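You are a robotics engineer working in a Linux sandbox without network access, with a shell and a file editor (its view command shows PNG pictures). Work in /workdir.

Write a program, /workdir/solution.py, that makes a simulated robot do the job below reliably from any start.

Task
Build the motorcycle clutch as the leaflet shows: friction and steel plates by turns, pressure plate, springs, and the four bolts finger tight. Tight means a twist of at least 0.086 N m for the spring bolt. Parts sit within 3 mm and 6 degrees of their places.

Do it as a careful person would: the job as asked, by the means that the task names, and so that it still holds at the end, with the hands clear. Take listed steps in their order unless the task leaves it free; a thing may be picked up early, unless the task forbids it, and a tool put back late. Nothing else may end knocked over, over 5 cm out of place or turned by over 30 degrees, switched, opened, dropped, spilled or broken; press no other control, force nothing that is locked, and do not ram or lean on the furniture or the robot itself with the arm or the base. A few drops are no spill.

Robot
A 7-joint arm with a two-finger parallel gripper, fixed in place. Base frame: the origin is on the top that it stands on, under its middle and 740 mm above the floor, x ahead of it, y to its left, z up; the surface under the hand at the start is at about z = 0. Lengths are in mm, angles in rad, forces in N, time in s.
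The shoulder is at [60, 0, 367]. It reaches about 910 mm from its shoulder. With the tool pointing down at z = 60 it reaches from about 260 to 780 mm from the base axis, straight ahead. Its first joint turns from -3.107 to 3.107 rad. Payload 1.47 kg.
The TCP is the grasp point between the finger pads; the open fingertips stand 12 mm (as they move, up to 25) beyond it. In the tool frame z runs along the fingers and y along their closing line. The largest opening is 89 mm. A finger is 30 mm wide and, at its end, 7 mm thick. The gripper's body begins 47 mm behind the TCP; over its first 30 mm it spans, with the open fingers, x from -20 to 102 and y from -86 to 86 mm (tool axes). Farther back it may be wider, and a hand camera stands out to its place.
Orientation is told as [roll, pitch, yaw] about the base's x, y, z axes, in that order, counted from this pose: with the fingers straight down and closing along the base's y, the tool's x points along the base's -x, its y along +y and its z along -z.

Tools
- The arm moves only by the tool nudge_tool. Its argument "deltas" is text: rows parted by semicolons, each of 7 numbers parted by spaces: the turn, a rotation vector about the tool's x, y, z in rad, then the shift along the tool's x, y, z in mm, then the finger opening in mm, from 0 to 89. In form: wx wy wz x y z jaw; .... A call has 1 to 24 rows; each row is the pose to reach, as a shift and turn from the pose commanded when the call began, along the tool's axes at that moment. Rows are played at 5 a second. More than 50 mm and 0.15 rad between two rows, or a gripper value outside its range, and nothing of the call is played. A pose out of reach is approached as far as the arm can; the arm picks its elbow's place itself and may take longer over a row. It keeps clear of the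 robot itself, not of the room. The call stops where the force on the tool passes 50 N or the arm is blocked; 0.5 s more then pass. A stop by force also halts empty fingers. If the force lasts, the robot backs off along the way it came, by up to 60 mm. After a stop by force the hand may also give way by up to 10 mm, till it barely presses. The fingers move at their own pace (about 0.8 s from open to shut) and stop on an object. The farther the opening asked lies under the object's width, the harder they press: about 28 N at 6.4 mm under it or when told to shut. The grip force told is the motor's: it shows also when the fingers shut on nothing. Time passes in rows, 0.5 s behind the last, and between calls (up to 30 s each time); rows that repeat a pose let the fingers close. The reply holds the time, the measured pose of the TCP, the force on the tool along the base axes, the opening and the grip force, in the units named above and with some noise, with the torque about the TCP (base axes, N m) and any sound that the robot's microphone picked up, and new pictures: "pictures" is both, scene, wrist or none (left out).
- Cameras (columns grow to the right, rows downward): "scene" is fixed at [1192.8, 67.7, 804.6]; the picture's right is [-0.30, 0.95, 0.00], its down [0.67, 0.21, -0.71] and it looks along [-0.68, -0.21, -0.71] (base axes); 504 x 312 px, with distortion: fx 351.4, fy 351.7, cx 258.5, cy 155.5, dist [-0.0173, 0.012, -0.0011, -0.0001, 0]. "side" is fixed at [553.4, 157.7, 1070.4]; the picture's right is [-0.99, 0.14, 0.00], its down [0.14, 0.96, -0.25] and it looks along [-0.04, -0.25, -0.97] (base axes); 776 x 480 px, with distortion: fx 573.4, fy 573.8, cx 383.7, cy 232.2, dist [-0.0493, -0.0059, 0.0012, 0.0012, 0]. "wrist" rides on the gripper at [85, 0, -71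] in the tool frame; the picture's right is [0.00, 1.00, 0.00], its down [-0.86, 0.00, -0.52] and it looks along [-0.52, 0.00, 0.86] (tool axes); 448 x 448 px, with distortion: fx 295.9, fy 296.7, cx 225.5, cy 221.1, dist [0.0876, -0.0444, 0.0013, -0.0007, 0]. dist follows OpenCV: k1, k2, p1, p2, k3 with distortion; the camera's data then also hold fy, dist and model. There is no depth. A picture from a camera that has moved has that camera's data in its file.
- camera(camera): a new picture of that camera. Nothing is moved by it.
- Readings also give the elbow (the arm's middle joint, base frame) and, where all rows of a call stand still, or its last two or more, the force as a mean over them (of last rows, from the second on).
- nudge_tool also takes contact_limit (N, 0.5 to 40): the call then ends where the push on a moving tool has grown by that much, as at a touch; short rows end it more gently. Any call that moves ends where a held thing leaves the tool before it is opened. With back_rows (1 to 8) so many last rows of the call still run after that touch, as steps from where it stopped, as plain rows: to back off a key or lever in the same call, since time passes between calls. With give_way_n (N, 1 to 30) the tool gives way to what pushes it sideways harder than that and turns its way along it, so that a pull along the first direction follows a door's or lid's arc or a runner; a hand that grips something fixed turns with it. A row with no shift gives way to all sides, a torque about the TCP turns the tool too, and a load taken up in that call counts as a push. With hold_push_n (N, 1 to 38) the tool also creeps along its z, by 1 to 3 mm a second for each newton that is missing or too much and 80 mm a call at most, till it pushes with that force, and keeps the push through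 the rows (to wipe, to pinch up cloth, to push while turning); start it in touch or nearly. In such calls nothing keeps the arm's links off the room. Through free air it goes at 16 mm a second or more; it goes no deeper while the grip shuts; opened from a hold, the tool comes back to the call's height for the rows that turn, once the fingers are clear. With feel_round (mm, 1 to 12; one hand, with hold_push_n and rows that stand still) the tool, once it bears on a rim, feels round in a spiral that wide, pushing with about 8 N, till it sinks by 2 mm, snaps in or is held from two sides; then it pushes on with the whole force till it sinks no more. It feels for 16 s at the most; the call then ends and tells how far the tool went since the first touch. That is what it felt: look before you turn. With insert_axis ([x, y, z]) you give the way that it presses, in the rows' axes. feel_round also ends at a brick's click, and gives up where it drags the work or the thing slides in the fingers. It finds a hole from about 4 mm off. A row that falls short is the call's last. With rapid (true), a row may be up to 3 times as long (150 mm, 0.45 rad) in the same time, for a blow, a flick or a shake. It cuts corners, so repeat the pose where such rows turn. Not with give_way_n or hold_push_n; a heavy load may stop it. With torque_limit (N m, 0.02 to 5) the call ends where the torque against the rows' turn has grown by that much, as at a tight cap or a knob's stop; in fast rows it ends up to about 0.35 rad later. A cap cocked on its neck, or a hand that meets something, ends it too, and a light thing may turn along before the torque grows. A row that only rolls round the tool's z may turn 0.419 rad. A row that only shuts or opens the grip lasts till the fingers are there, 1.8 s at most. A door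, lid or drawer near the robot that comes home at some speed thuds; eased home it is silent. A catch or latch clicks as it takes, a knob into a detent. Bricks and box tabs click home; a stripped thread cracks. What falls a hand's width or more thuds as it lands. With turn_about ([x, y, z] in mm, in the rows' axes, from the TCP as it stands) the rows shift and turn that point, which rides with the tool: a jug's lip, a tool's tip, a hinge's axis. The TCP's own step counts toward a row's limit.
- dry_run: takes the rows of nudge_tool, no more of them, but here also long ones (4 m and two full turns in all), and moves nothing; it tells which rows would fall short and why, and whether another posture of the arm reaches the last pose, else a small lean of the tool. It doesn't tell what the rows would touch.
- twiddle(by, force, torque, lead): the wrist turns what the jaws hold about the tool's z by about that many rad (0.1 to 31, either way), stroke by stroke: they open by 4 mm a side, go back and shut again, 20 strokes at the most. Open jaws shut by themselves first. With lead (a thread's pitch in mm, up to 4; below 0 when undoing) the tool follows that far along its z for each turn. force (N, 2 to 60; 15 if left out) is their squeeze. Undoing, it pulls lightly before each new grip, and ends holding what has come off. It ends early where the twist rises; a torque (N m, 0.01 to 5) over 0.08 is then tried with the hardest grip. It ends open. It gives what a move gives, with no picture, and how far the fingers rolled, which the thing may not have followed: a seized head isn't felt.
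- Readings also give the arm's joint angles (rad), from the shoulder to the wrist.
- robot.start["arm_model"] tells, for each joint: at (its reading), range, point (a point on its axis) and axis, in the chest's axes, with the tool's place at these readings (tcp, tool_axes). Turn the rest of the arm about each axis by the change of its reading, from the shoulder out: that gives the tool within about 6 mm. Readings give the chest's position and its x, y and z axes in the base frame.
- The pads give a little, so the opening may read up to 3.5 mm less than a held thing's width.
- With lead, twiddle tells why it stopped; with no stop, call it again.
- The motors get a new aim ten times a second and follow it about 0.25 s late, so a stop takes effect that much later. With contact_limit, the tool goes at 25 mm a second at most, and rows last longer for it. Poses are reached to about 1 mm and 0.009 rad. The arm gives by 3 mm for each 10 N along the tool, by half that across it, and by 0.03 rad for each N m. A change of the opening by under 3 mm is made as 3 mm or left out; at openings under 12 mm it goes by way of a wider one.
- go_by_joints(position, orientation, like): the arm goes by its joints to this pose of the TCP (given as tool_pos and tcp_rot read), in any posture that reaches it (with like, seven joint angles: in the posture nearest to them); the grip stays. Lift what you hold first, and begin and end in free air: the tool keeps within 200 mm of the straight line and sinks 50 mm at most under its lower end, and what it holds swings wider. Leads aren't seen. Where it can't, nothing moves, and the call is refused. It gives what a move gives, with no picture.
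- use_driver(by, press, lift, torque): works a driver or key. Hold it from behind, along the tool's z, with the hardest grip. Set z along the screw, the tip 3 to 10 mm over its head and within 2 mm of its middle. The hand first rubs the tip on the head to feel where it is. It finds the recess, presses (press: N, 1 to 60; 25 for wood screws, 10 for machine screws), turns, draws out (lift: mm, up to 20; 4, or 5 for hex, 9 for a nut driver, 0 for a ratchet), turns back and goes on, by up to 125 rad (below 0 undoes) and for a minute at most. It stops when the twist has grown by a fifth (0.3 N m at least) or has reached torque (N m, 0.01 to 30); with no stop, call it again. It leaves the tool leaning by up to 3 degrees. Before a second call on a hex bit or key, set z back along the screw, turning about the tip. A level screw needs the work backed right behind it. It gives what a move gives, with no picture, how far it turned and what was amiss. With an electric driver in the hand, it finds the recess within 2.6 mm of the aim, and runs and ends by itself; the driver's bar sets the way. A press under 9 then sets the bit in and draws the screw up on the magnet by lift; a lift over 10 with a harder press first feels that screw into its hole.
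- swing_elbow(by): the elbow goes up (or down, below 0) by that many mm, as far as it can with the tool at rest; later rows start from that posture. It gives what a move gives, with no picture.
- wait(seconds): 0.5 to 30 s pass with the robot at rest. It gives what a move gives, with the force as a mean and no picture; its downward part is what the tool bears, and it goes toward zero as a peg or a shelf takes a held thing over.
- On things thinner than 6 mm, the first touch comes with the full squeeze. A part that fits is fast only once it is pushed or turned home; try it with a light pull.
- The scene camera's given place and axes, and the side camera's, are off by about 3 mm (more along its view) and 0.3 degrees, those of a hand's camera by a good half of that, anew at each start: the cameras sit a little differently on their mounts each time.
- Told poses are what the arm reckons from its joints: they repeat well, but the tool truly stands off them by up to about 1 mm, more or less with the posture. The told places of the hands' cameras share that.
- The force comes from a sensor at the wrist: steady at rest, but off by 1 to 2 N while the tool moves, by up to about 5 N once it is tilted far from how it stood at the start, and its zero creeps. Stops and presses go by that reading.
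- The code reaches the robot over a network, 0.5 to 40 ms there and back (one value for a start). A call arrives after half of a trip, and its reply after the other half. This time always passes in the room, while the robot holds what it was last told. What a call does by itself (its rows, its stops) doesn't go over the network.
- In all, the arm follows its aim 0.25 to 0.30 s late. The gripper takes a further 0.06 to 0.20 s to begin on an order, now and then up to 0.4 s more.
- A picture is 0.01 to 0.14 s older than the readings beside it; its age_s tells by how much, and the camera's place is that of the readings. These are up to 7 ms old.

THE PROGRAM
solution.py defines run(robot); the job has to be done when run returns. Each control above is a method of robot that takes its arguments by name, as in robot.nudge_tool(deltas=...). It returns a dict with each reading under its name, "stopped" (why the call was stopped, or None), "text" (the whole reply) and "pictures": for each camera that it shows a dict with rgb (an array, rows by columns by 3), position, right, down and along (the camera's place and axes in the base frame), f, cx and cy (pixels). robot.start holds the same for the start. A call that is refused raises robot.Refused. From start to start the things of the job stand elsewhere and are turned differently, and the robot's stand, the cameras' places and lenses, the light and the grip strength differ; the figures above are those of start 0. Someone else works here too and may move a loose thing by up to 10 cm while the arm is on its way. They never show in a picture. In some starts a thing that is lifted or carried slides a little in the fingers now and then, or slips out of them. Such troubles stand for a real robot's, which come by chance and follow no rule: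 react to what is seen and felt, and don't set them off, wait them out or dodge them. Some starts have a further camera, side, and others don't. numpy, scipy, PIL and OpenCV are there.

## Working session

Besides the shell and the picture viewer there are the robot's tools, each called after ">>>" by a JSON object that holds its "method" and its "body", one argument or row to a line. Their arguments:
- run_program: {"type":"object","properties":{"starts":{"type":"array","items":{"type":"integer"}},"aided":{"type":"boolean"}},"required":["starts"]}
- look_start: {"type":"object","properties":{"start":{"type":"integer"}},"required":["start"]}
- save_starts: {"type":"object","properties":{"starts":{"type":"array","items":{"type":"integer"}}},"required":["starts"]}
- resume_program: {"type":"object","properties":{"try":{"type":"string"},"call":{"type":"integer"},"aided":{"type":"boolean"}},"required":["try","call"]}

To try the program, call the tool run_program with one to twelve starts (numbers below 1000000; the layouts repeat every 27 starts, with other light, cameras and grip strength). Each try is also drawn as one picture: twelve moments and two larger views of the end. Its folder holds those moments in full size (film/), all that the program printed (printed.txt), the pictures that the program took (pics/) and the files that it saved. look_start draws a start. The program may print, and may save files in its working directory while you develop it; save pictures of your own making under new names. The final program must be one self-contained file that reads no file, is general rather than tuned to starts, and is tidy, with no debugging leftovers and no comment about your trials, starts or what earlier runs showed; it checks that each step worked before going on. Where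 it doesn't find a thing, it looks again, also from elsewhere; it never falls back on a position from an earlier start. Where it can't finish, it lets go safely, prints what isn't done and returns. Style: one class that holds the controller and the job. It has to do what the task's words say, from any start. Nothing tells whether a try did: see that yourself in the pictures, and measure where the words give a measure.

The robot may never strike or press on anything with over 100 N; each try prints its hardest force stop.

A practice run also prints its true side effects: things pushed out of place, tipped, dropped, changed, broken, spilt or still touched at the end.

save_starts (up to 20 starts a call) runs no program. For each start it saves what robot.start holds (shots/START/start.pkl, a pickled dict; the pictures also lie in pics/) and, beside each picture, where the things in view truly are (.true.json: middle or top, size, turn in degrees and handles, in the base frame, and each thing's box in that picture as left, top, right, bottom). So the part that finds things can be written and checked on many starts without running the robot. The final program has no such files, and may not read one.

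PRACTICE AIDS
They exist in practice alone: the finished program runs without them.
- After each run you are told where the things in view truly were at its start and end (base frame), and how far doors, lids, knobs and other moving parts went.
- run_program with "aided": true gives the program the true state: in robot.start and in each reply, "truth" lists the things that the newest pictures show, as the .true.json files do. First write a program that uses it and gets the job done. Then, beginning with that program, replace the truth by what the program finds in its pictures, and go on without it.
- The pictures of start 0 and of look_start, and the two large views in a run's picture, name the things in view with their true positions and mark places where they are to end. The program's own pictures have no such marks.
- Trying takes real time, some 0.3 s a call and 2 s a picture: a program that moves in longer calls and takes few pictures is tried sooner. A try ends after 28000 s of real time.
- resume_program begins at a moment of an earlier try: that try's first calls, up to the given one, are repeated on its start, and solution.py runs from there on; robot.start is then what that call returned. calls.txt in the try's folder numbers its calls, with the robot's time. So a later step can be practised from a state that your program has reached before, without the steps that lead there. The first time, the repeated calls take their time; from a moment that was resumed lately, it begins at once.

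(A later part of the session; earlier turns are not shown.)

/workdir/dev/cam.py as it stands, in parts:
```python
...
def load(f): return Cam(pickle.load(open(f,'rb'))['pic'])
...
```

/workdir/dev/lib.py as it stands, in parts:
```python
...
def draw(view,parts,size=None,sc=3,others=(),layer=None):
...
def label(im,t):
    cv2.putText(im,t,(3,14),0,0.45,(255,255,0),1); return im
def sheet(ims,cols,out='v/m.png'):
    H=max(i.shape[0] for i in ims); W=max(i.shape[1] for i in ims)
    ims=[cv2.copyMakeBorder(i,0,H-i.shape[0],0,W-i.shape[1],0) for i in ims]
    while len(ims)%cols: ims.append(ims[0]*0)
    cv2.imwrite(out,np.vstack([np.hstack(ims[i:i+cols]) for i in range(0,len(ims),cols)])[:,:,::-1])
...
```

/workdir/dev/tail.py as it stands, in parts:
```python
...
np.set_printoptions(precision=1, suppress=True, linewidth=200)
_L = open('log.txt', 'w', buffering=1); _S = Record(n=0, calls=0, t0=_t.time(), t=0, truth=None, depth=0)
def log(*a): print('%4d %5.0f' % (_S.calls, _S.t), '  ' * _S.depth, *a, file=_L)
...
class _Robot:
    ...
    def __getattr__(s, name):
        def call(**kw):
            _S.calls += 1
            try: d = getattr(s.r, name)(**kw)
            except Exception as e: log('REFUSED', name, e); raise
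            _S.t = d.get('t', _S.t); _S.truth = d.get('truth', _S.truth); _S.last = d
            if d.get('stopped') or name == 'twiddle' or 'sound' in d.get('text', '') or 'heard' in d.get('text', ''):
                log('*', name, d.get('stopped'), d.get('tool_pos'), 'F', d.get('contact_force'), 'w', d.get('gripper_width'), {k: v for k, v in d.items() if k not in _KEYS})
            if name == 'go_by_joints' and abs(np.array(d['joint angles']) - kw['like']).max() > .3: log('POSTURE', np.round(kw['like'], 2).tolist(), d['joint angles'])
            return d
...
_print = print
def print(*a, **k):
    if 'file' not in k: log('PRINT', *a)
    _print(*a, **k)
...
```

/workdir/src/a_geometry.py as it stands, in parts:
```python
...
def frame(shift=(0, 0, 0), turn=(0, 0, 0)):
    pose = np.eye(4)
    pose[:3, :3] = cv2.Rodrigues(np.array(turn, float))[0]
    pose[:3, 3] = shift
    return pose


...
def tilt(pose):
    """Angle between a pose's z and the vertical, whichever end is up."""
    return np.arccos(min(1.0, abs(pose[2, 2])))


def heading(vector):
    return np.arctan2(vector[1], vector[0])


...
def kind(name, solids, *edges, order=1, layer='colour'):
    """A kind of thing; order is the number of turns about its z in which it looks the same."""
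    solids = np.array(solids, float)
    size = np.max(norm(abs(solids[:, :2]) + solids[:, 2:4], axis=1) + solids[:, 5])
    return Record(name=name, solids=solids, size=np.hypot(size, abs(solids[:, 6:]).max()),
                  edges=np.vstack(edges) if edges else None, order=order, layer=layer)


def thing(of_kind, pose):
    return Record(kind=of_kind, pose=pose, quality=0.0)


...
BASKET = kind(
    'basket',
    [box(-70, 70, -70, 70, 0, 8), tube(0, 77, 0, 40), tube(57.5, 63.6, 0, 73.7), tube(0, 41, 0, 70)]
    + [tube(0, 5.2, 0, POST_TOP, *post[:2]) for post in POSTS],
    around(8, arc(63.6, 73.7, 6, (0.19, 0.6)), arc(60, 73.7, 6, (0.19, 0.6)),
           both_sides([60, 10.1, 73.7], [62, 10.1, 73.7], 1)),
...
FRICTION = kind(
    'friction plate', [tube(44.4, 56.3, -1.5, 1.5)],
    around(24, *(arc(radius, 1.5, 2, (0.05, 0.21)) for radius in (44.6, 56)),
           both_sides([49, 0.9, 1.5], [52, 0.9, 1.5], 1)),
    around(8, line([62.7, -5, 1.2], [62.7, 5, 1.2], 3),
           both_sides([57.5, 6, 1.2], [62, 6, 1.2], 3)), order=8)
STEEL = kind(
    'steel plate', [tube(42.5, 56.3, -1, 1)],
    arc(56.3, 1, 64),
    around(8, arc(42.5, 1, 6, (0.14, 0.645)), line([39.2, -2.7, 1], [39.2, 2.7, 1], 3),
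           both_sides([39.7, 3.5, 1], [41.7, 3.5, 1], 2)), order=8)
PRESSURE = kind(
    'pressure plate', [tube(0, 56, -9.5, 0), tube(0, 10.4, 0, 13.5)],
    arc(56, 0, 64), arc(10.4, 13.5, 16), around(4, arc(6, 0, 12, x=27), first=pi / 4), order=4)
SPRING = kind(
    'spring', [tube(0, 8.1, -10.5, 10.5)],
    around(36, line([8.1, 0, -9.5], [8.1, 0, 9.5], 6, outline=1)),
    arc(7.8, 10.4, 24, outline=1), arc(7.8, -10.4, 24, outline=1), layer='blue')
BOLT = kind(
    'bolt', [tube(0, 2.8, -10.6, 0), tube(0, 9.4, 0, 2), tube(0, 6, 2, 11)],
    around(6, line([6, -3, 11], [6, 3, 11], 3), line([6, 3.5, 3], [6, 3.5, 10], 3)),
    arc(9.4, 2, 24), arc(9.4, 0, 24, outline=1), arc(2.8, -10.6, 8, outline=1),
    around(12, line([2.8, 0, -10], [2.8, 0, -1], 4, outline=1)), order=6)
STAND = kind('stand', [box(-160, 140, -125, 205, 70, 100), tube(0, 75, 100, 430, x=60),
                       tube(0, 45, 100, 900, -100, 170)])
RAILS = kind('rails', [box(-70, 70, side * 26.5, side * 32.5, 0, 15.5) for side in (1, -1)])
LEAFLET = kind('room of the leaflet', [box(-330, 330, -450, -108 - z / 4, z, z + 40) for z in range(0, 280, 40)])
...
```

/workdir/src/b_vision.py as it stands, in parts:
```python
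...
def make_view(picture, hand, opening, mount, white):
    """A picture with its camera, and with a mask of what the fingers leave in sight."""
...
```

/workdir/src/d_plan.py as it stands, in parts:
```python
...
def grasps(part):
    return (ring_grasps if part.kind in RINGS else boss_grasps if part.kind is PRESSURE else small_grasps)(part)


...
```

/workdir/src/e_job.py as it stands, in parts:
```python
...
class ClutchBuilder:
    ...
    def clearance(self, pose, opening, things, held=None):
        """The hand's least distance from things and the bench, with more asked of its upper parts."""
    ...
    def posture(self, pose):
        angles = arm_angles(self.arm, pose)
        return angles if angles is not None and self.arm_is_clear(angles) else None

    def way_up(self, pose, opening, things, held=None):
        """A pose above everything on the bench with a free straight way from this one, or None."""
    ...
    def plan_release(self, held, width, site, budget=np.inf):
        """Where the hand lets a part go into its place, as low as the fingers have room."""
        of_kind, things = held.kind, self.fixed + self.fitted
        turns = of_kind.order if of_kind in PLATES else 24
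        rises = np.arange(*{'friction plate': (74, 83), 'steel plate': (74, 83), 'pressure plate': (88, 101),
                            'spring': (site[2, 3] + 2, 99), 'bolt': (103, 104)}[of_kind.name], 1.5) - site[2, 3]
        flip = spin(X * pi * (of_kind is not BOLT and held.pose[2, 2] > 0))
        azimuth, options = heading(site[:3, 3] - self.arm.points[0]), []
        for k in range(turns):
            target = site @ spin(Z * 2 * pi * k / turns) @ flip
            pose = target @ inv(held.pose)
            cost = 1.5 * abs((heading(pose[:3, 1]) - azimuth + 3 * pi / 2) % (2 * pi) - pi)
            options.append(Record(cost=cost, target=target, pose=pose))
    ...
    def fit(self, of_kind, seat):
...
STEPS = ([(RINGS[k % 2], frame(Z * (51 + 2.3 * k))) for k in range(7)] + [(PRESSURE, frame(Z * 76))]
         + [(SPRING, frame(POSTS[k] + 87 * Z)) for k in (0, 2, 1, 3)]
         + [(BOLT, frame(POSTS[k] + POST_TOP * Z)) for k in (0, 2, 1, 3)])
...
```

>>> {"method": "run_program", "body": {
  "starts": [2],
  "aided": true
}}

```text
start 2: the program ran to its end; ended at 70 s after 35 calls; force stops 0; side effects: none; picture: runs/013_start2/film.png
truly, at the start (base frame, mm): friction plate middle [709.0, -204.0, 18.0], turned 135.0 degrees; steel plate middle [447.0, 67.0, 17.0], turned 137.0 degrees; friction plate middle [595.0, -317.0, 18.0], turned 135.0 degrees; steel plate middle [329.0, -44.0, 17.0], turned 133.0 degrees; friction plate middle [818.0, -313.0, 18.0], turned 135.0 degrees; steel plate middle [337.0, 168.0, 17.0], turned 135.0 degrees; friction plate middle [705.0, -426.0, 18.0], turned 135.0 degrees; pressure plate middle [233.0, 64.0, 18.0], turned 139.0 degrees; clutch spring middle [581.0, -149.0, 11.0], turned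 -159.0 degrees; clutch spring middle [607.0, -99.0, 17.0], turned 121.0 degrees; clutch spring middle [566.0, -111.0, 11.0], turned -35.0 degrees; clutch spring middle [512.0, -4.0, 17.0], turned -103.0 degrees; spring bolt middle [697.0, -74.0, 11.0], turned 16.0 degrees; spring bolt middle [651.0, -21.0, 11.0], turned 89.0 degrees; spring bolt middle [581.0, -42.0, 17.0], turned -2.0 degrees; spring bolt middle [589.0, 47.0, 11.0], turned -61.0 degrees
truly, at the end (base frame, mm): friction plate middle [709.0, -204.0, 18.0], turned 135.0 degrees; steel plate middle [447.0, 67.0, 17.0], turned 137.0 degrees; friction plate middle [595.0, -317.0, 18.0], turned 135.0 degrees; steel plate middle [329.0, -44.0, 17.0], turned 133.0 degrees; friction plate middle [818.0, -313.0, 18.0], turned 135.0 degrees; steel plate middle [337.0, 168.0, 17.0], turned 135.0 degrees; friction plate middle [705.0, -426.0, 18.0], turned 135.0 degrees; pressure plate middle [233.0, 64.0, 18.0], turned 139.0 degrees; clutch spring middle [581.0, -149.0, 11.0], turned -159.0 degrees; clutch spring middle [607.0, -99.0, 17.0], turned 121.0 degrees; clutch spring middle [566.0, -111.0, 11.0], turned -35.0 degrees; clutch spring middle [512.0, -4.0, 17.0], turned -103.0 degrees; spring bolt middle [697.0, -74.0, 11.0], turned 16.0 degrees; spring bolt middle [651.0, -21.0, 11.0], turned 89.0 degrees; spring bolt middle [581.0, -42.0, 17.0], turned -2.0 degrees; spring bolt middle [589.0, 47.0, 11.0], turned -61.0 degrees
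CRASH  File "solution.py", line 962, in pick
    raise RuntimeError(f'no way to take the {part.kind.name}')
RuntimeError: no way to take the friction plate

fitted 0 real 56
```

```bash
cd /workdir; cat runs/013_start2/log.txt | cut -c1-600 | head -30; ls runs/013_start2
```

```text
   6    10  locate_basket v3 [bas<479.1 -172.3 0.0|y-225 t0.0>q0.58 <479.1 -172.3 0.0|y-45 t0.0>] 
  20    31  calibrate_camera  [bas<477.8 -171.9 -0.1|y-225 t0.0>q0.58 [ 0.5  0.8  1.6 -0.3 -2.2  0.8]] 
  25    46  survey  [ste<445.3 66.9 19.2|y2 t0.1>q0.56 ste<336.2 166.9 19.1|y0 t0.4>q0.57 ste<328.8 -43.4 18.8|y-2 t0.4>q0.48 pre<232.6 63.7 12.6|y-41 t3.2>q0.62 fri<594.1 -317.6 17.1|y0 t1.0>q0.47 fri<703.9 -426.7 18.2|y-0 t0.4>q0.47 fri<816.7 -313.6 17.9|y0 t0.2>q0.49 fri<707.1 -204.7 18.9|y0 t0.5>q0.48] 
  32    63  survey  [ste<445.3 66.9 19.2|y2 t0.1>q0.56 ste<336.2 166.9 19.1|y0 t0.4>q0.57 ste<328.8 -43.4 18.8|y-2 t0.4>q0.48 pre<232.6 63.7 12.6|y-41 t3.2>q0.62 fri<594.1 -317.6 17.1|y0 t1.0>q0.47 fri<703.9 -426.7 18.2|y-0 t0.4>q0.47 fri<816.7 -313.6 17.9|y0 t0.2>q0.49 fri<707.1 -204.7 18.9|y0 t0.5>q0.48 spr<510.8 -5.2 15.8|y-89 t3.1>q0.52 bol<587.2 47.1 13.3|y-5 t2.8>q0.33 bol<301.6 134.6 8.6|y30 t72.2>q0.24 bol<435.7 21.2 14.8|y76 t75.0>q0.21 bol<414.6 36.6 5.6|y48 t72.2>q0.28 bol<374.8 -68.3 5.3|y-19 t81.6>q0.19 spr<581.1 -147.4 19.3|y0 t1.2>q0.51 spr<565.8 -110.1 17.1|y-91 t1.7>q0.52 bol<
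  32    63  ===== friction plate 0
  35    70  inspect [fri<816.4 -314.1 17.9|y0 t0.2>q0.66 [v15]]  
  35    70    plan_grasp   
  35    70  pick RAISED RuntimeError('no way to take the friction plate')
Traceback (most recent call last):
  File "solution.py", line 1134, in run
    else: b.build()
          ~~~~~~~^^
  File "solution.py", line 1051, in build
    self.fit(of_kind, seat)
    ~~~~~~~~^^^^^^^^^^^^^^^
  File "solution.py", line 1124, in _fit2
    return _fit(self, of_kind, seat)
  File "solution.py", line 1034, in fit
    self.pick(part, views, site, failed)
    ~~~~~~~~~^^^^^^^^^^^^^^^^^^^^^^^^^^^
  File "solution.py", line 1097, in g
    try: r = f(self, *a, **k)
             ~^^^^^^^^^^^^^^^
  File "solution.py", line 962, in pick
    raise RuntimeError(f'no way to take the {part.kind.name}')
RuntimeError: no way to take the friction plate
calls.txt
film
film.png
log.txt
pics
printed.txt
solution.py
state32.pkl
v001.pkl
v002.pkl
v003.pkl
v004.pkl
v005.pkl
v006.pkl
v007.pkl
v008.pkl
v009.pkl
v010.pkl
v011.pkl
v012.pkl
v013.pkl
v014.pkl
v015.pkl
```

```bash
cd /workdir; cat >> dev/lib.py <<'E'
KINDS={k.name:k for k in (BASKET,FRICTION,STEEL,PRESSURE,SPRING,BOLT,STAND,RAILS,LEAFLET)}
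def load_state(f):
    b=ClutchBuilder.__new__(ClutchBuilder); vars(b).update(pickle.load(open(f,'rb')))
    for t in b.fixed+b.fitted+b.loose+([b.held] if b.held else []): t.kind=KINDS[t.kind.name]
    return b
def load_view(f):
    d=pickle.load(open(f,'rb')); v=make_view(d['pic'],d['hand'],d['jaw'],d['mount'],d['white']); v.d=d
    v.things=[thing(KINDS[n],p) for n,p in d['things']]; v.held=d['held'] and thing(KINDS[d['held'][0]],d['hand']@d['held'][1]); return v
def F(x):
    if isinstance(x,np.ndarray): return '<%.1f %.1f %.1f|y%.0f t%.1f>' % (*x[:3, 3], np.degrees(heading(x[:3, 1])) - 90, np.degrees(tilt(x)))
    return '%s%sq%.2f' % (x.kind.name[:3], F(x.pose), x.quality)
E
python3 - <<'E'
exec(open('dev/lib.py').read())
b=load_state('runs/013_start2/state32.pkl')
print([F(t) for t in b.loose])
v=load_view('runs/013_start2/v015.pkl')
part=[t for t in b.loose if t.kind is FRICTION and t.pose[0,3]>800][0]
site=b.basket.pose@STEPS[0][1]
things=b.things(part)
for o in sorted(grasps(part),key=lambda o:o.cost)[:16]:
    pose=o.pose
    held=thing(part.kind,inv(pose)@part.pose)
    r=b.plan_release(held,o.width,site)
    print(F(pose),[round(b.clearance(pose@frame(-Z*out),o.opening,things),1) for out in (0,12,30,60)],b.posture(pose), b.way_up(pose @ frame(-Z * 60), o.opening, things) is not None, b.way_up(frame(Z*16)@pose, o.width, things, held) is not None, r and r.rise)
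E
```

```text
['ste<445.3 66.9 19.2|y2 t0.1>q0.56', 'ste<336.2 166.9 19.1|y0 t0.4>q0.57', 'ste<328.8 -43.4 18.8|y-2 t0.4>q0.48', 'pre<232.6 63.7 12.6|y-41 t3.2>q0.62', 'fri<594.1 -317.6 17.1|y0 t1.0>q0.47', 'fri<703.9 -426.7 18.2|y-0 t0.4>q0.47', 'fri<816.7 -313.6 17.9|y0 t0.2>q0.49', 'fri<707.1 -204.7 18.9|y0 t0.5>q0.48', 'spr<510.8 -5.2 15.8|y-89 t3.1>q0.52', 'bol<587.2 47.1 13.3|y-5 t2.8>q0.33', 'bol<301.6 134.6 8.6|y30 t72.2>q0.24', 'bol<435.7 21.2 14.8|y76 t75.0>q0.21', 'bol<414.6 36.6 5.6|y48 t72.2>q0.28', 'bol<374.8 -68.3 5.3|y-19 t81.6>q0.19', 'spr<581.1 -147.4 19.3|y0 t1.2>q0.51', 'spr<565.8 -110.1 17.1|y-91 t1.7>q0.52', 'bol<579.9 -42.5 11.1|y0 t0.9>q0.43', 'bol<373.5 -39.5 22.8|y44 t55.8>q0.23', 'spr<603.3 -98.4 11.2|y-179 t1.4>q0.53', 'bol<696.4 -74.6 13.3|y-85 t5.3>q0.31', 'bol<649.5 -20.4 10.1|y-26 t16.9>q0.37']
<868.9 -313.5 40.5|y-90 t0.2> [np.float64(-0.9), np.float64(11.1), np.float64(15.0), np.float64(15.0)] None False False 27.585751380147393
<868.9 -313.5 40.5|y-270 t0.2> [np.float64(-0.9), np.float64(11.1), np.float64(15.0), np.float64(15.0)] None False False 27.585751380147393
<853.5 -276.7 40.6|y-45 t0.2> [np.float64(-0.9), np.float64(11.1), np.float64(15.0), np.float64(15.0)] None False False 27.585751380147393
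<853.5 -276.7 40.6|y-225 t0.2> [np.float64(-0.9), np.float64(11.1), np.float64(15.0), np.float64(15.0)] None False False 27.585751380147393
<816.6 -261.5 40.5|y0 t0.2> [np.float64(-0.9), np.float64(11.1), np.float64(15.0), np.float64(15.0)] None False False 27.585751380147393
<816.6 -261.5 40.5|y-180 t0.2> [np.float64(-0.9), np.float64(11.1), np.float64(15.0), np.float64(15.0)] None False False 27.585751380147393
<779.7 -276.8 40.4|y45 t0.2> [np.float64(11.5), np.float64(15.0), np.float64(15.0), np.float64(15.0)] None False True 27.585751380147393
<779.7 -276.8 40.4|y-135 t0.2> [np.float64(11.5), np.float64(15.0), np.float64(15.0), np.float64(15.0)] None False True 27.585751380147393
<764.5 -313.8 40.2|y-270 t0.2> [np.float64(-1.2), np.float64(10.8), np.float64(15.0), np.float64(15.0)] None False True 27.585751380147393
<764.5 -313.8 40.2|y-90 t0.2> [np.float64(-1.2), np.float64(10.8), np.float64(15.0), np.float64(15.0)] None False True 27.585751380147393
<779.8 -350.6 40.1|y-225 t0.2> [np.float64(-1.2), np.float64(10.8), np.float64(15.0), np.float64(15.0)] None False False 27.585751380147393
<779.8 -350.6 40.1|y-45 t0.2> [np.float64(-1.2), np.float64(10.8), np.float64(15.0), np.float64(15.0)] None False False 27.585751380147393
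<816.8 -365.9 40.2|y-180 t0.2> [np.float64(-1.2), np.float64(10.8), np.float64(15.0), np.float64(15.0)] None False False 27.585751380147393
<816.8 -365.9 40.2|y0 t0.2> [np.float64(-1.2), np.float64(10.8), np.float64(15.0), np.float64(15.0)] None False False 27.585751380147393
<853.7 -350.5 40.4|y-135 t0.2> [np.float64(11.5), np.float64(15.0), np.float64(15.0), np.float64(15.0)] None False False 27.585751380147393
<853.7 -350.5 40.4|y45 t0.2> [np.float64(11.5), np.float64(15.0), np.float64(15.0), np.float64(15.0)] None False False 27.585751380147393
```

```bash
cd /workdir; python3 - <<'E'
exec(open('dev/lib.py').read())
b=load_state('runs/013_start2/state32.pkl')
part=[t for t in b.loose if t.kind is FRICTION and t.pose[0,3]>800][0]
site=b.basket.pose@STEPS[0][1]
things=b.things(part)
for o in sorted(grasps(part),key=lambda o:o.cost):
    pose=o.pose
    if norm(pose[:2,3])>835: continue
    held=thing(part.kind,inv(pose)@part.pose)
    a=b.posture(pose)
    if a is None: continue
    r=b.plan_release(held,o.width,site)
    print(o.cost,F(pose),np.array([round(b.clearance(pose@frame(-Z*out),o.opening,things),1) for out in (0,12,30,60)]),a, b.way_up(pose @ frame(-Z * 60), o.opening, things) is not None, b.way_up(frame(Z*16)@pose, o.width, things, held) is not None, r and r.rise)
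E
```

```text
4.5 <775.6 -272.8 36.4|y45 t17.2> [11.4 11.8 15.  15. ] [-0.31  1.37 -0.06  0.79 -0.1   0.72  2.11] True True None
4.5 <775.6 -272.8 36.4|y-135 t17.2> [11.4 11.8 15.  15. ] [-0.31  1.37 -0.06  0.79 -0.1   0.72 -1.03] True True None
4.5 <758.8 -313.8 36.2|y-270 t17.4> [ 0.4  5.9 15.  15. ] [-0.48  1.37  0.07  0.78  0.11  0.73  1.02] True True None
4.5 <758.8 -313.8 36.2|y-90 t17.4> [ 0.4  5.9 15.  15. ] [-0.48  1.37  0.07  0.78  0.11  0.73 -2.12] True True None
8.1 <774.4 -274.6 35.1|y44 t18.6> [10.3 11.4 15.  15. ] [-0.36  1.31 -0.    0.92 -0.01  0.59  2.  ] True True None
8.1 <774.4 -274.6 35.1|y-136 t18.6> [10.3 11.4 15.  15. ] [-0.36  1.31 -0.    0.92 -0.01  0.59 -1.14] True True None
8.1 <759.1 -311.6 34.9|y-269 t18.6> [-0.2  4.5 15.  15. ] [-0.43  1.31  0.01  0.92  0.02  0.59  1.13] True True None
8.1 <759.1 -311.6 34.9|y-89 t18.6> [-0.2  4.5 15.  15. ] [-0.43  1.31  0.01  0.92  0.02  0.59 -2.01] True True None
```

```bash
cd /workdir; sed -i "s/'friction plate': (74, 83), 'steel plate': (74, 83)/'friction plate': (74, 87), 'steel plate': (74, 87)/" src/e_job.py; dev/mk
cat > dev/lg <<'E'
#!/bin/sh
# print log of run N (prefix), cut
cat /workdir/runs/$1*/log.txt | grep -v '^  File\|^    [a-z~^]' | cut -c1-${2:-230}
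E
chmod +x dev/lg
```

```text
(no output)
```

>>> {"method": "run_program", "body": {
  "starts": [2],
  "aided": true
}}

```text
start 2: the program ran to its end; ended at 85 s after 50 calls; force stops 0; side effects: cl plate0 is still touched; picture: runs/014_start2/film.png
truly, at the start (base frame, mm): friction plate middle [709.0, -204.0, 18.0], turned 135.0 degrees; steel plate middle [447.0, 67.0, 17.0], turned 137.0 degrees; friction plate middle [595.0, -317.0, 18.0], turned 135.0 degrees; steel plate middle [329.0, -44.0, 17.0], turned 133.0 degrees; friction plate middle [818.0, -313.0, 18.0], turned 135.0 degrees; steel plate middle [337.0, 168.0, 17.0], turned 135.0 degrees; friction plate middle [705.0, -426.0, 18.0], turned 135.0 degrees; pressure plate middle [233.0, 64.0, 18.0], turned 139.0 degrees; clutch spring middle [581.0, -149.0, 11.0], turned -159.0 degrees; clutch spring middle [607.0, -99.0, 17.0], turned 121.0 degrees; clutch spring middle [566.0, -111.0, 11.0], turned -35.0 degrees; clutch spring middle [512.0, -4.0, 17.0], turned -103.0 degrees; spring bolt middle [697.0, -74.0, 11.0], turned 16.0 degrees; spring bolt middle [651.0, -21.0, 11.0], turned 89.0 degrees; spring bolt middle [581.0, -42.0, 17.0], turned -2.0 degrees; spring bolt middle [589.0, 47.0, 11.0], turned -61.0 degrees
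truly, at the end (base frame, mm): friction plate middle [709.0, -201.0, 18.0], turned 137.0 degrees; steel plate middle [447.0, 67.0, 17.0], turned 137.0 degrees; friction plate middle [595.0, -317.0, 18.0], turned 135.0 degrees; steel plate middle [329.0, -44.0, 17.0], turned 133.0 degrees; friction plate middle [818.0, -313.0, 18.0], turned 135.0 degrees; steel plate middle [337.0, 168.0, 17.0], turned 135.0 degrees; friction plate middle [705.0, -426.0, 18.0], turned 135.0 degrees; pressure plate middle [233.0, 64.0, 18.0], turned 139.0 degrees; clutch spring middle [581.0, -149.0, 11.0], turned -159.0 degrees; clutch spring middle [607.0, -99.0, 17.0], turned 121.0 degrees; clutch spring middle [566.0, -111.0, 11.0], turned -35.0 degrees; clutch spring middle [512.0, -4.0, 17.0], turned -103.0 degrees; spring bolt middle [697.0, -74.0, 11.0], turned 16.0 degrees; spring bolt middle [651.0, -21.0, 11.0], turned 89.0 degrees; spring bolt middle [581.0, -42.0, 17.0], turned -2.0 degrees; spring bolt middle [589.0, 47.0, 11.0], turned -61.0 degrees
CRASH  pick
    raise RuntimeError(f'the grip on the {part.kind.name} is {self.width} mm wide')
RuntimeError: the grip on the friction plate is 0.0 mm wide

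fitted 0 real 54
```

```bash
cd /workdir; dev/lg 014 | tail -12; tail -22 runs/014_start2/calls.txt | cut -c1-200; python3 - <<'E'
exec(open('dev/lib.py').read())
fs=sorted(glob.glob('runs/014_start2/v*.pkl'))[-3:]
ims=[]
for f in fs:
    v=load_view(f); ims.append(label(draw(v,[t for t in v.things if t.kind is FRICTION],sc=1.3),f[-8:]+v.d['by']))
sheet(ims,3)
E
```

```text
   6    10  locate_basket v3 [bas<479.0 -172.0 0.0|y-225 t0.0>q0.58 <479.0 -172.0 0.0|y-45 t0.0>] 
  20    31  calibrate_camera  [bas<477.8 -171.9 -0.0|y-225 t0.0>q0.58 [ 0.2  0.8  1.6 -0.7 -0.7  0.4]] 
  25    44  survey  [ste<445.7 66.8 19.1|y2 t0.5>q0.57 ste<336.6 166.9 18.7|y0 t0.8>q0.57 ste<329.1 -43.4 19.4|y-2 t0.2>q0.47 pre<232.8 63.7 12.0|y49 t3.4>q0.62 fri<594.3 -317.6 18.2|y0 t0.4>q0.47 fri<703.9 -426.8 18.2|y0 t0.6>q0.
  32    62  survey  [ste<445.7 66.8 19.1|y2 t0.5>q0.57 ste<336.6 166.9 18.7|y0 t0.8>q0.57 ste<329.1 -43.4 19.4|y-2 t0.2>q0.47 pre<232.8 63.7 12.0|y49 t3.4>q0.62 fri<594.3 -317.6 18.2|y0 t0.4>q0.47 fri<703.9 -426.8 18.2|y0 t0.6>q0.
  32    62  ===== friction plate 0
  35    67  inspect [fri<707.4 -204.0 18.2|y0 t0.5>q0.63 [v15]]  
  35    67    plan_grasp {cost=1.09 least=-1.50 depth=3.50 width=21 opening=30 pose=<670.4 -167.0 40.4|y-135 t0.5> total=2.72}  
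  50    85  pick RAISED RuntimeError('the grip on the friction plate is 0.0 mm wide')
Traceback (most recent call last):
RuntimeError: the grip on the friction plate is 0.0 mm wide
29 55.0 s go_by_joints
30 55.7 s nudge_tool
31 60.8 s go_by_joints
32 61.6 s nudge_tool
33 65.1 s nudge_tool
34 66.2 s go_by_joints
35 66.9 s nudge_tool
36 69.3 s nudge_tool
37 70.7 s go_by_joints
38 71.8 s nudge_tool
39 72.5 s nudge_tool
40 74.6 s nudge_tool
41 75.3 s nudge_tool
42 76.6 s nudge_tool
43 77.4 s nudge_tool
44 78.1 s nudge_tool
45 78.9 s nudge_tool
46 79.6 s nudge_tool
47 80.5 s nudge_tool
48 81.2 s nudge_tool
49 82.6 s nudge_tool
50 84.7 s nudge_tool
```

View /workdir/v/m.png

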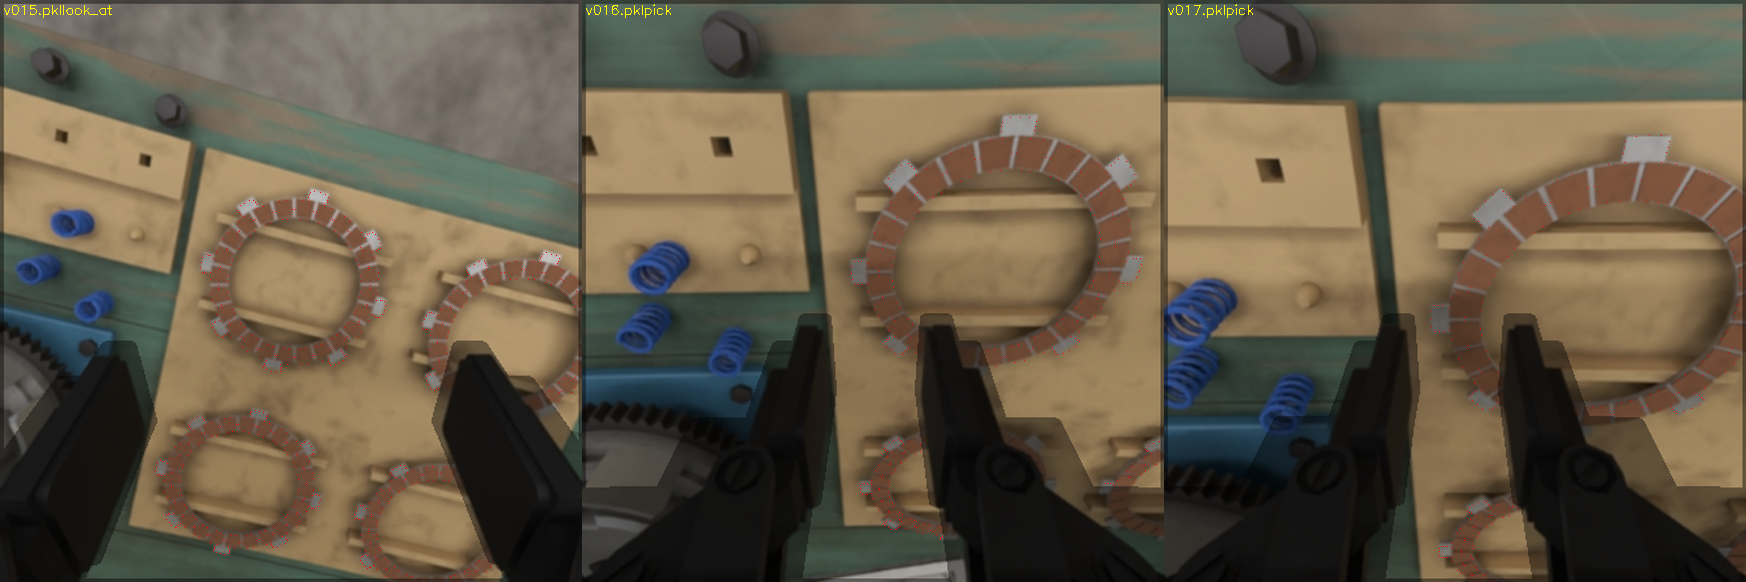

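```bash
cd /workdir; python3 - <<'E'
p='dev/tail.py'; s=open(p).read()
s=s.replace("            if d.get('stopped') or","            _print(_S.calls, _sys._getframe(2).f_code.co_name, _sys._getframe(3).f_code.co_name, name, (kw.get('deltas') or '').split(';')[-1], {k: v for k, v in kw.items() if k not in ('deltas', 'like', 'orientation')}, '->', d.get('tool_pos'), d.get('tcp_rot'), 'F', d.get('contact_force'), 'w', d.get('gripper_width'), d.get('stopped'), file=_C)\n            if d.get('stopped') or")
s=s.replace("_L = open(","_C = open('c.txt', 'w', buffering=1); _L = open(")
open(p,'w').write(s)
E
dev/mk; cat > dev/hook.py <<'E'
st=_pk.load(open('/workdir/runs/014_start2/state32.pkl','rb'))
K={k.name:k for k in (BASKET,FRICTION,STEEL,PRESSURE,SPRING,BOLT,STAND,RAILS,LEAFLET)}
for k in ('arm','mount','white','fixed','loose','fitted','basket','bench'): setattr(b,k,st[k])
for t in b.fixed+b.fitted+b.loose: t.kind=K[t.kind.name]
for of_kind, seat in STEPS[len(b.fitted):]: b.fit(of_kind, seat)
E
```

```text
(no output)
```

>>> {"method": "resume_program", "body": {
  "try": "014_start2",
  "call": 32,
  "aided": true
}}

```text
start 2: the program ran to its end; ended at 78 s after 12 calls; force stops 0; side effects: cl plate0 is still touched; picture: runs/015_start2/film.png
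truly, at the start (base frame, mm): friction plate middle [709.0, -204.0, 18.0], turned 135.0 degrees; steel plate middle [447.0, 67.0, 17.0], turned 137.0 degrees; friction plate middle [595.0, -317.0, 18.0], turned 135.0 degrees; steel plate middle [329.0, -44.0, 17.0], turned 133.0 degrees; friction plate middle [818.0, -313.0, 18.0], turned 135.0 degrees; steel plate middle [337.0, 168.0, 17.0], turned 135.0 degrees; friction plate middle [705.0, -426.0, 18.0], turned 135.0 degrees; pressure plate middle [233.0, 64.0, 18.0], turned 139.0 degrees; clutch spring middle [581.0, -149.0, 11.0], turned -159.0 degrees; clutch spring middle [607.0, -99.0, 17.0], turned 121.0 degrees; clutch spring middle [566.0, -111.0, 11.0], turned -35.0 degrees; clutch spring middle [512.0, -4.0, 17.0], turned -103.0 degrees; spring bolt middle [697.0, -74.0, 11.0], turned 16.0 degrees; spring bolt middle [651.0, -21.0, 11.0], turned 89.0 degrees; spring bolt middle [581.0, -42.0, 17.0], turned -2.0 degrees; spring bolt middle [589.0, 47.0, 11.0], turned -61.0 degrees
truly, at the end (base frame, mm): friction plate middle [708.0, -201.0, 18.0], turned 136.0 degrees; steel plate middle [447.0, 67.0, 17.0], turned 137.0 degrees; friction plate middle [595.0, -317.0, 18.0], turned 135.0 degrees; steel plate middle [329.0, -44.0, 17.0], turned 133.0 degrees; friction plate middle [818.0, -313.0, 18.0], turned 135.0 degrees; steel plate middle [337.0, 168.0, 17.0], turned 135.0 degrees; friction plate middle [705.0, -426.0, 18.0], turned 135.0 degrees; pressure plate middle [233.0, 64.0, 18.0], turned 139.0 degrees; clutch spring middle [581.0, -149.0, 11.0], turned -159.0 degrees; clutch spring middle [607.0, -99.0, 17.0], turned 121.0 degrees; clutch spring middle [566.0, -111.0, 11.0],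 turned -35.0 degrees; clutch spring middle [512.0, -4.0, 17.0], turned -103.0 degrees; spring bolt middle [697.0, -74.0, 11.0], turned 16.0 degrees; spring bolt middle [651.0, -21.0, 11.0], turned 89.0 degrees; spring bolt middle [581.0, -42.0, 17.0], turned -2.0 degrees; spring bolt middle [589.0, 47.0, 11.0], turned -61.0 degrees
CRASH  pick
    raise RuntimeError(f'the grip on the {part.kind.name} is {self.width} mm wide')
RuntimeError: the grip on the friction plate is 0.0 mm wide

fitted 0 real 37
```

```bash
cd /workdir; cat runs/015_start2/c.txt | cut -c1-260; dev/lg 015; python3 - <<'E'
import pickle,json
d=pickle.load(open('runs/015_start2/v003.pkl','rb'))
T=d['truth']; T=T['things'] if isinstance(T,dict) else T
print([ (t['name'],t['centre'],t['size']) for t in T][:3])
E
grep -n "^def \|tips\|TIP" dev/e8.py dev/base.py | head -40
```

```text
1 set_opening inspect nudge_tool  0.0000 0.0000 0.0000 0.000 0.000 0.000 89.0 {} -> [707.9, -167.3, 204.9] [0.0, 0.548, -2.098] F [-0.6, -0.7, -0.2] w 88.8 None
2 travel look_at go_by_joints  {'position': [708.5322843479562, -202.39864410912057, 179.53811662823318]} -> [708.4, -202.9, 179.4] [0.0, 0.299, -2.098] F [-0.3, -0.7, -0.2] w 88.8 None
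3 look _look2 nudge_tool 0.0000 0.0000 0.0000 0.000 0.000 0.000 89.0 {'pictures': 'wrist'} -> [708.2, -202.0, 179.3] [0.0, 0.299, -2.098] F [-0.5, -0.6, 0.0] w 88.8 None
4 set_opening pick nudge_tool  0.0000 0.0000 0.0000 0.000 0.000 0.000 30.0 {} -> [708.2, -202.0, 179.3] [0.0, 0.301, -2.098] F [-0.7, -0.4, -0.1] w 29.9 None
5 travel pick go_by_joints  {'position': [670.5399748940603, -166.48381642736953, 161.0740075153841]} -> [670.7, -166.5, 161.0] [0.004, -0.002, -2.351] F [0.3, 0.1, -0.3] w 29.9 None
6 glide move nudge_tool  -0.0000 -0.0038 0.0021 0.020 -0.367 60.506 30.0 {} -> [670.5, -167.1, 100.8] [0.005, -0.005, -2.353] F [0.0, -0.9, 0.5] w 29.9 None
7 look _look2 nudge_tool 0.0000 0.0000 0.0000 0.000 0.000 0.000 30.0 {'pictures': 'wrist'} -> [670.4, -166.4, 100.4] [0.007, -0.009, -2.352] F [-0.2, -0.3, -0.1] w 29.9 None
8 glide move nudge_tool  0.0077 0.0086 0.0009 0.509 0.153 34.965 30.0 {'contact_limit': 6} -> [670.4, -166.8, 65.1] [-0.002, -0.005, -2.351] F [-0.1, -0.2, -0.1] w 29.9 None
9 look _look2 nudge_tool 0.0000 0.0000 0.0000 0.000 0.000 0.000 30.0 {'pictures': 'wrist'} -> [670.4, -166.8, 65.3] [-0.002, -0.005, -2.351] F [-0.1, -0.2, 0.0] w 29.9 None
10 glide move nudge_tool  -0.0008 0.0067 0.0020 0.414 0.361 16.602 30.0 {'contact_limit': 6} -> [670.9, -166.9, 48.9] [-0.004, 0.007, -2.361] F [0.1, -0.3, 0.0] w 29.9 None
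11 glide pick nudge_tool  -0.0027 -0.0053 -0.0080 0.005 -0.076 8.205 30.0 {'contact_limit': 3} -> [671.0, -166.5, 41.0] [0.004, 0.002, -2.353] F [0.0, -0.1, 0.1] w 29.9 None
12 set_opening pick nudge_tool  0.0000 0.0000 0.0000 0.000 0.000 0.000 0.0 {} -> [671.3, -166.6, 42.5] [0.005, 0.003, -2.353] F [0.5, -0.3, 2.4] w 0.0 None
   0     0  ===== friction plate 0
   3    65  inspect [fri<707.5 -203.8 18.3|y0 t0.4>q0.63 [v1]]  
   3    65    plan_grasp {cost=1.09 least=-1.50 depth=3.50 width=21 opening=30 pose=<670.5 -166.9 40.5|y-135 t0.4> total=2.72}  
  12    78  pick RAISED RuntimeError('the grip on the friction plate is 0.0 mm wide')
Traceback (most recent call last):
RuntimeError: the grip on the friction plate is 0.0 mm wide
[('friction plate', [709.0, -204.0, 18.0], [126.0, 126.0, 3.0]), ('steel plate', [447.0, 67.0, 17.0], [113.0, 113.0, 2.0]), ('friction plate', [595.0, -317.0, 18.0], [126.0, 126.0, 3.0])]
dev/e8.py:1:def run(robot):
dev/base.py:7:def rz(a): return Rot.from_rotvec([0, 0, a]).as_matrix()
dev/base.py:8:def ry(a): return Rot.from_rotvec([0, a, 0]).as_matrix()
dev/base.py:9:def rx(a): return Rot.from_rotvec([a, 0, 0]).as_matrix()
dev/base.py:10:def rpy2R(r): return Rot.from_euler('xyz', r).as_matrix() @ R0
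dev/base.py:11:def R2rpy(R): return Rot.from_matrix(R @ R0.T).as_euler('xyz')
dev/base.py:96:def jump(b, p, R):
dev/base.py:102:def tool(yaw, lean=0, roll=0): return rz(yaw) @ ry(lean) @ rx(roll) @ R0
```

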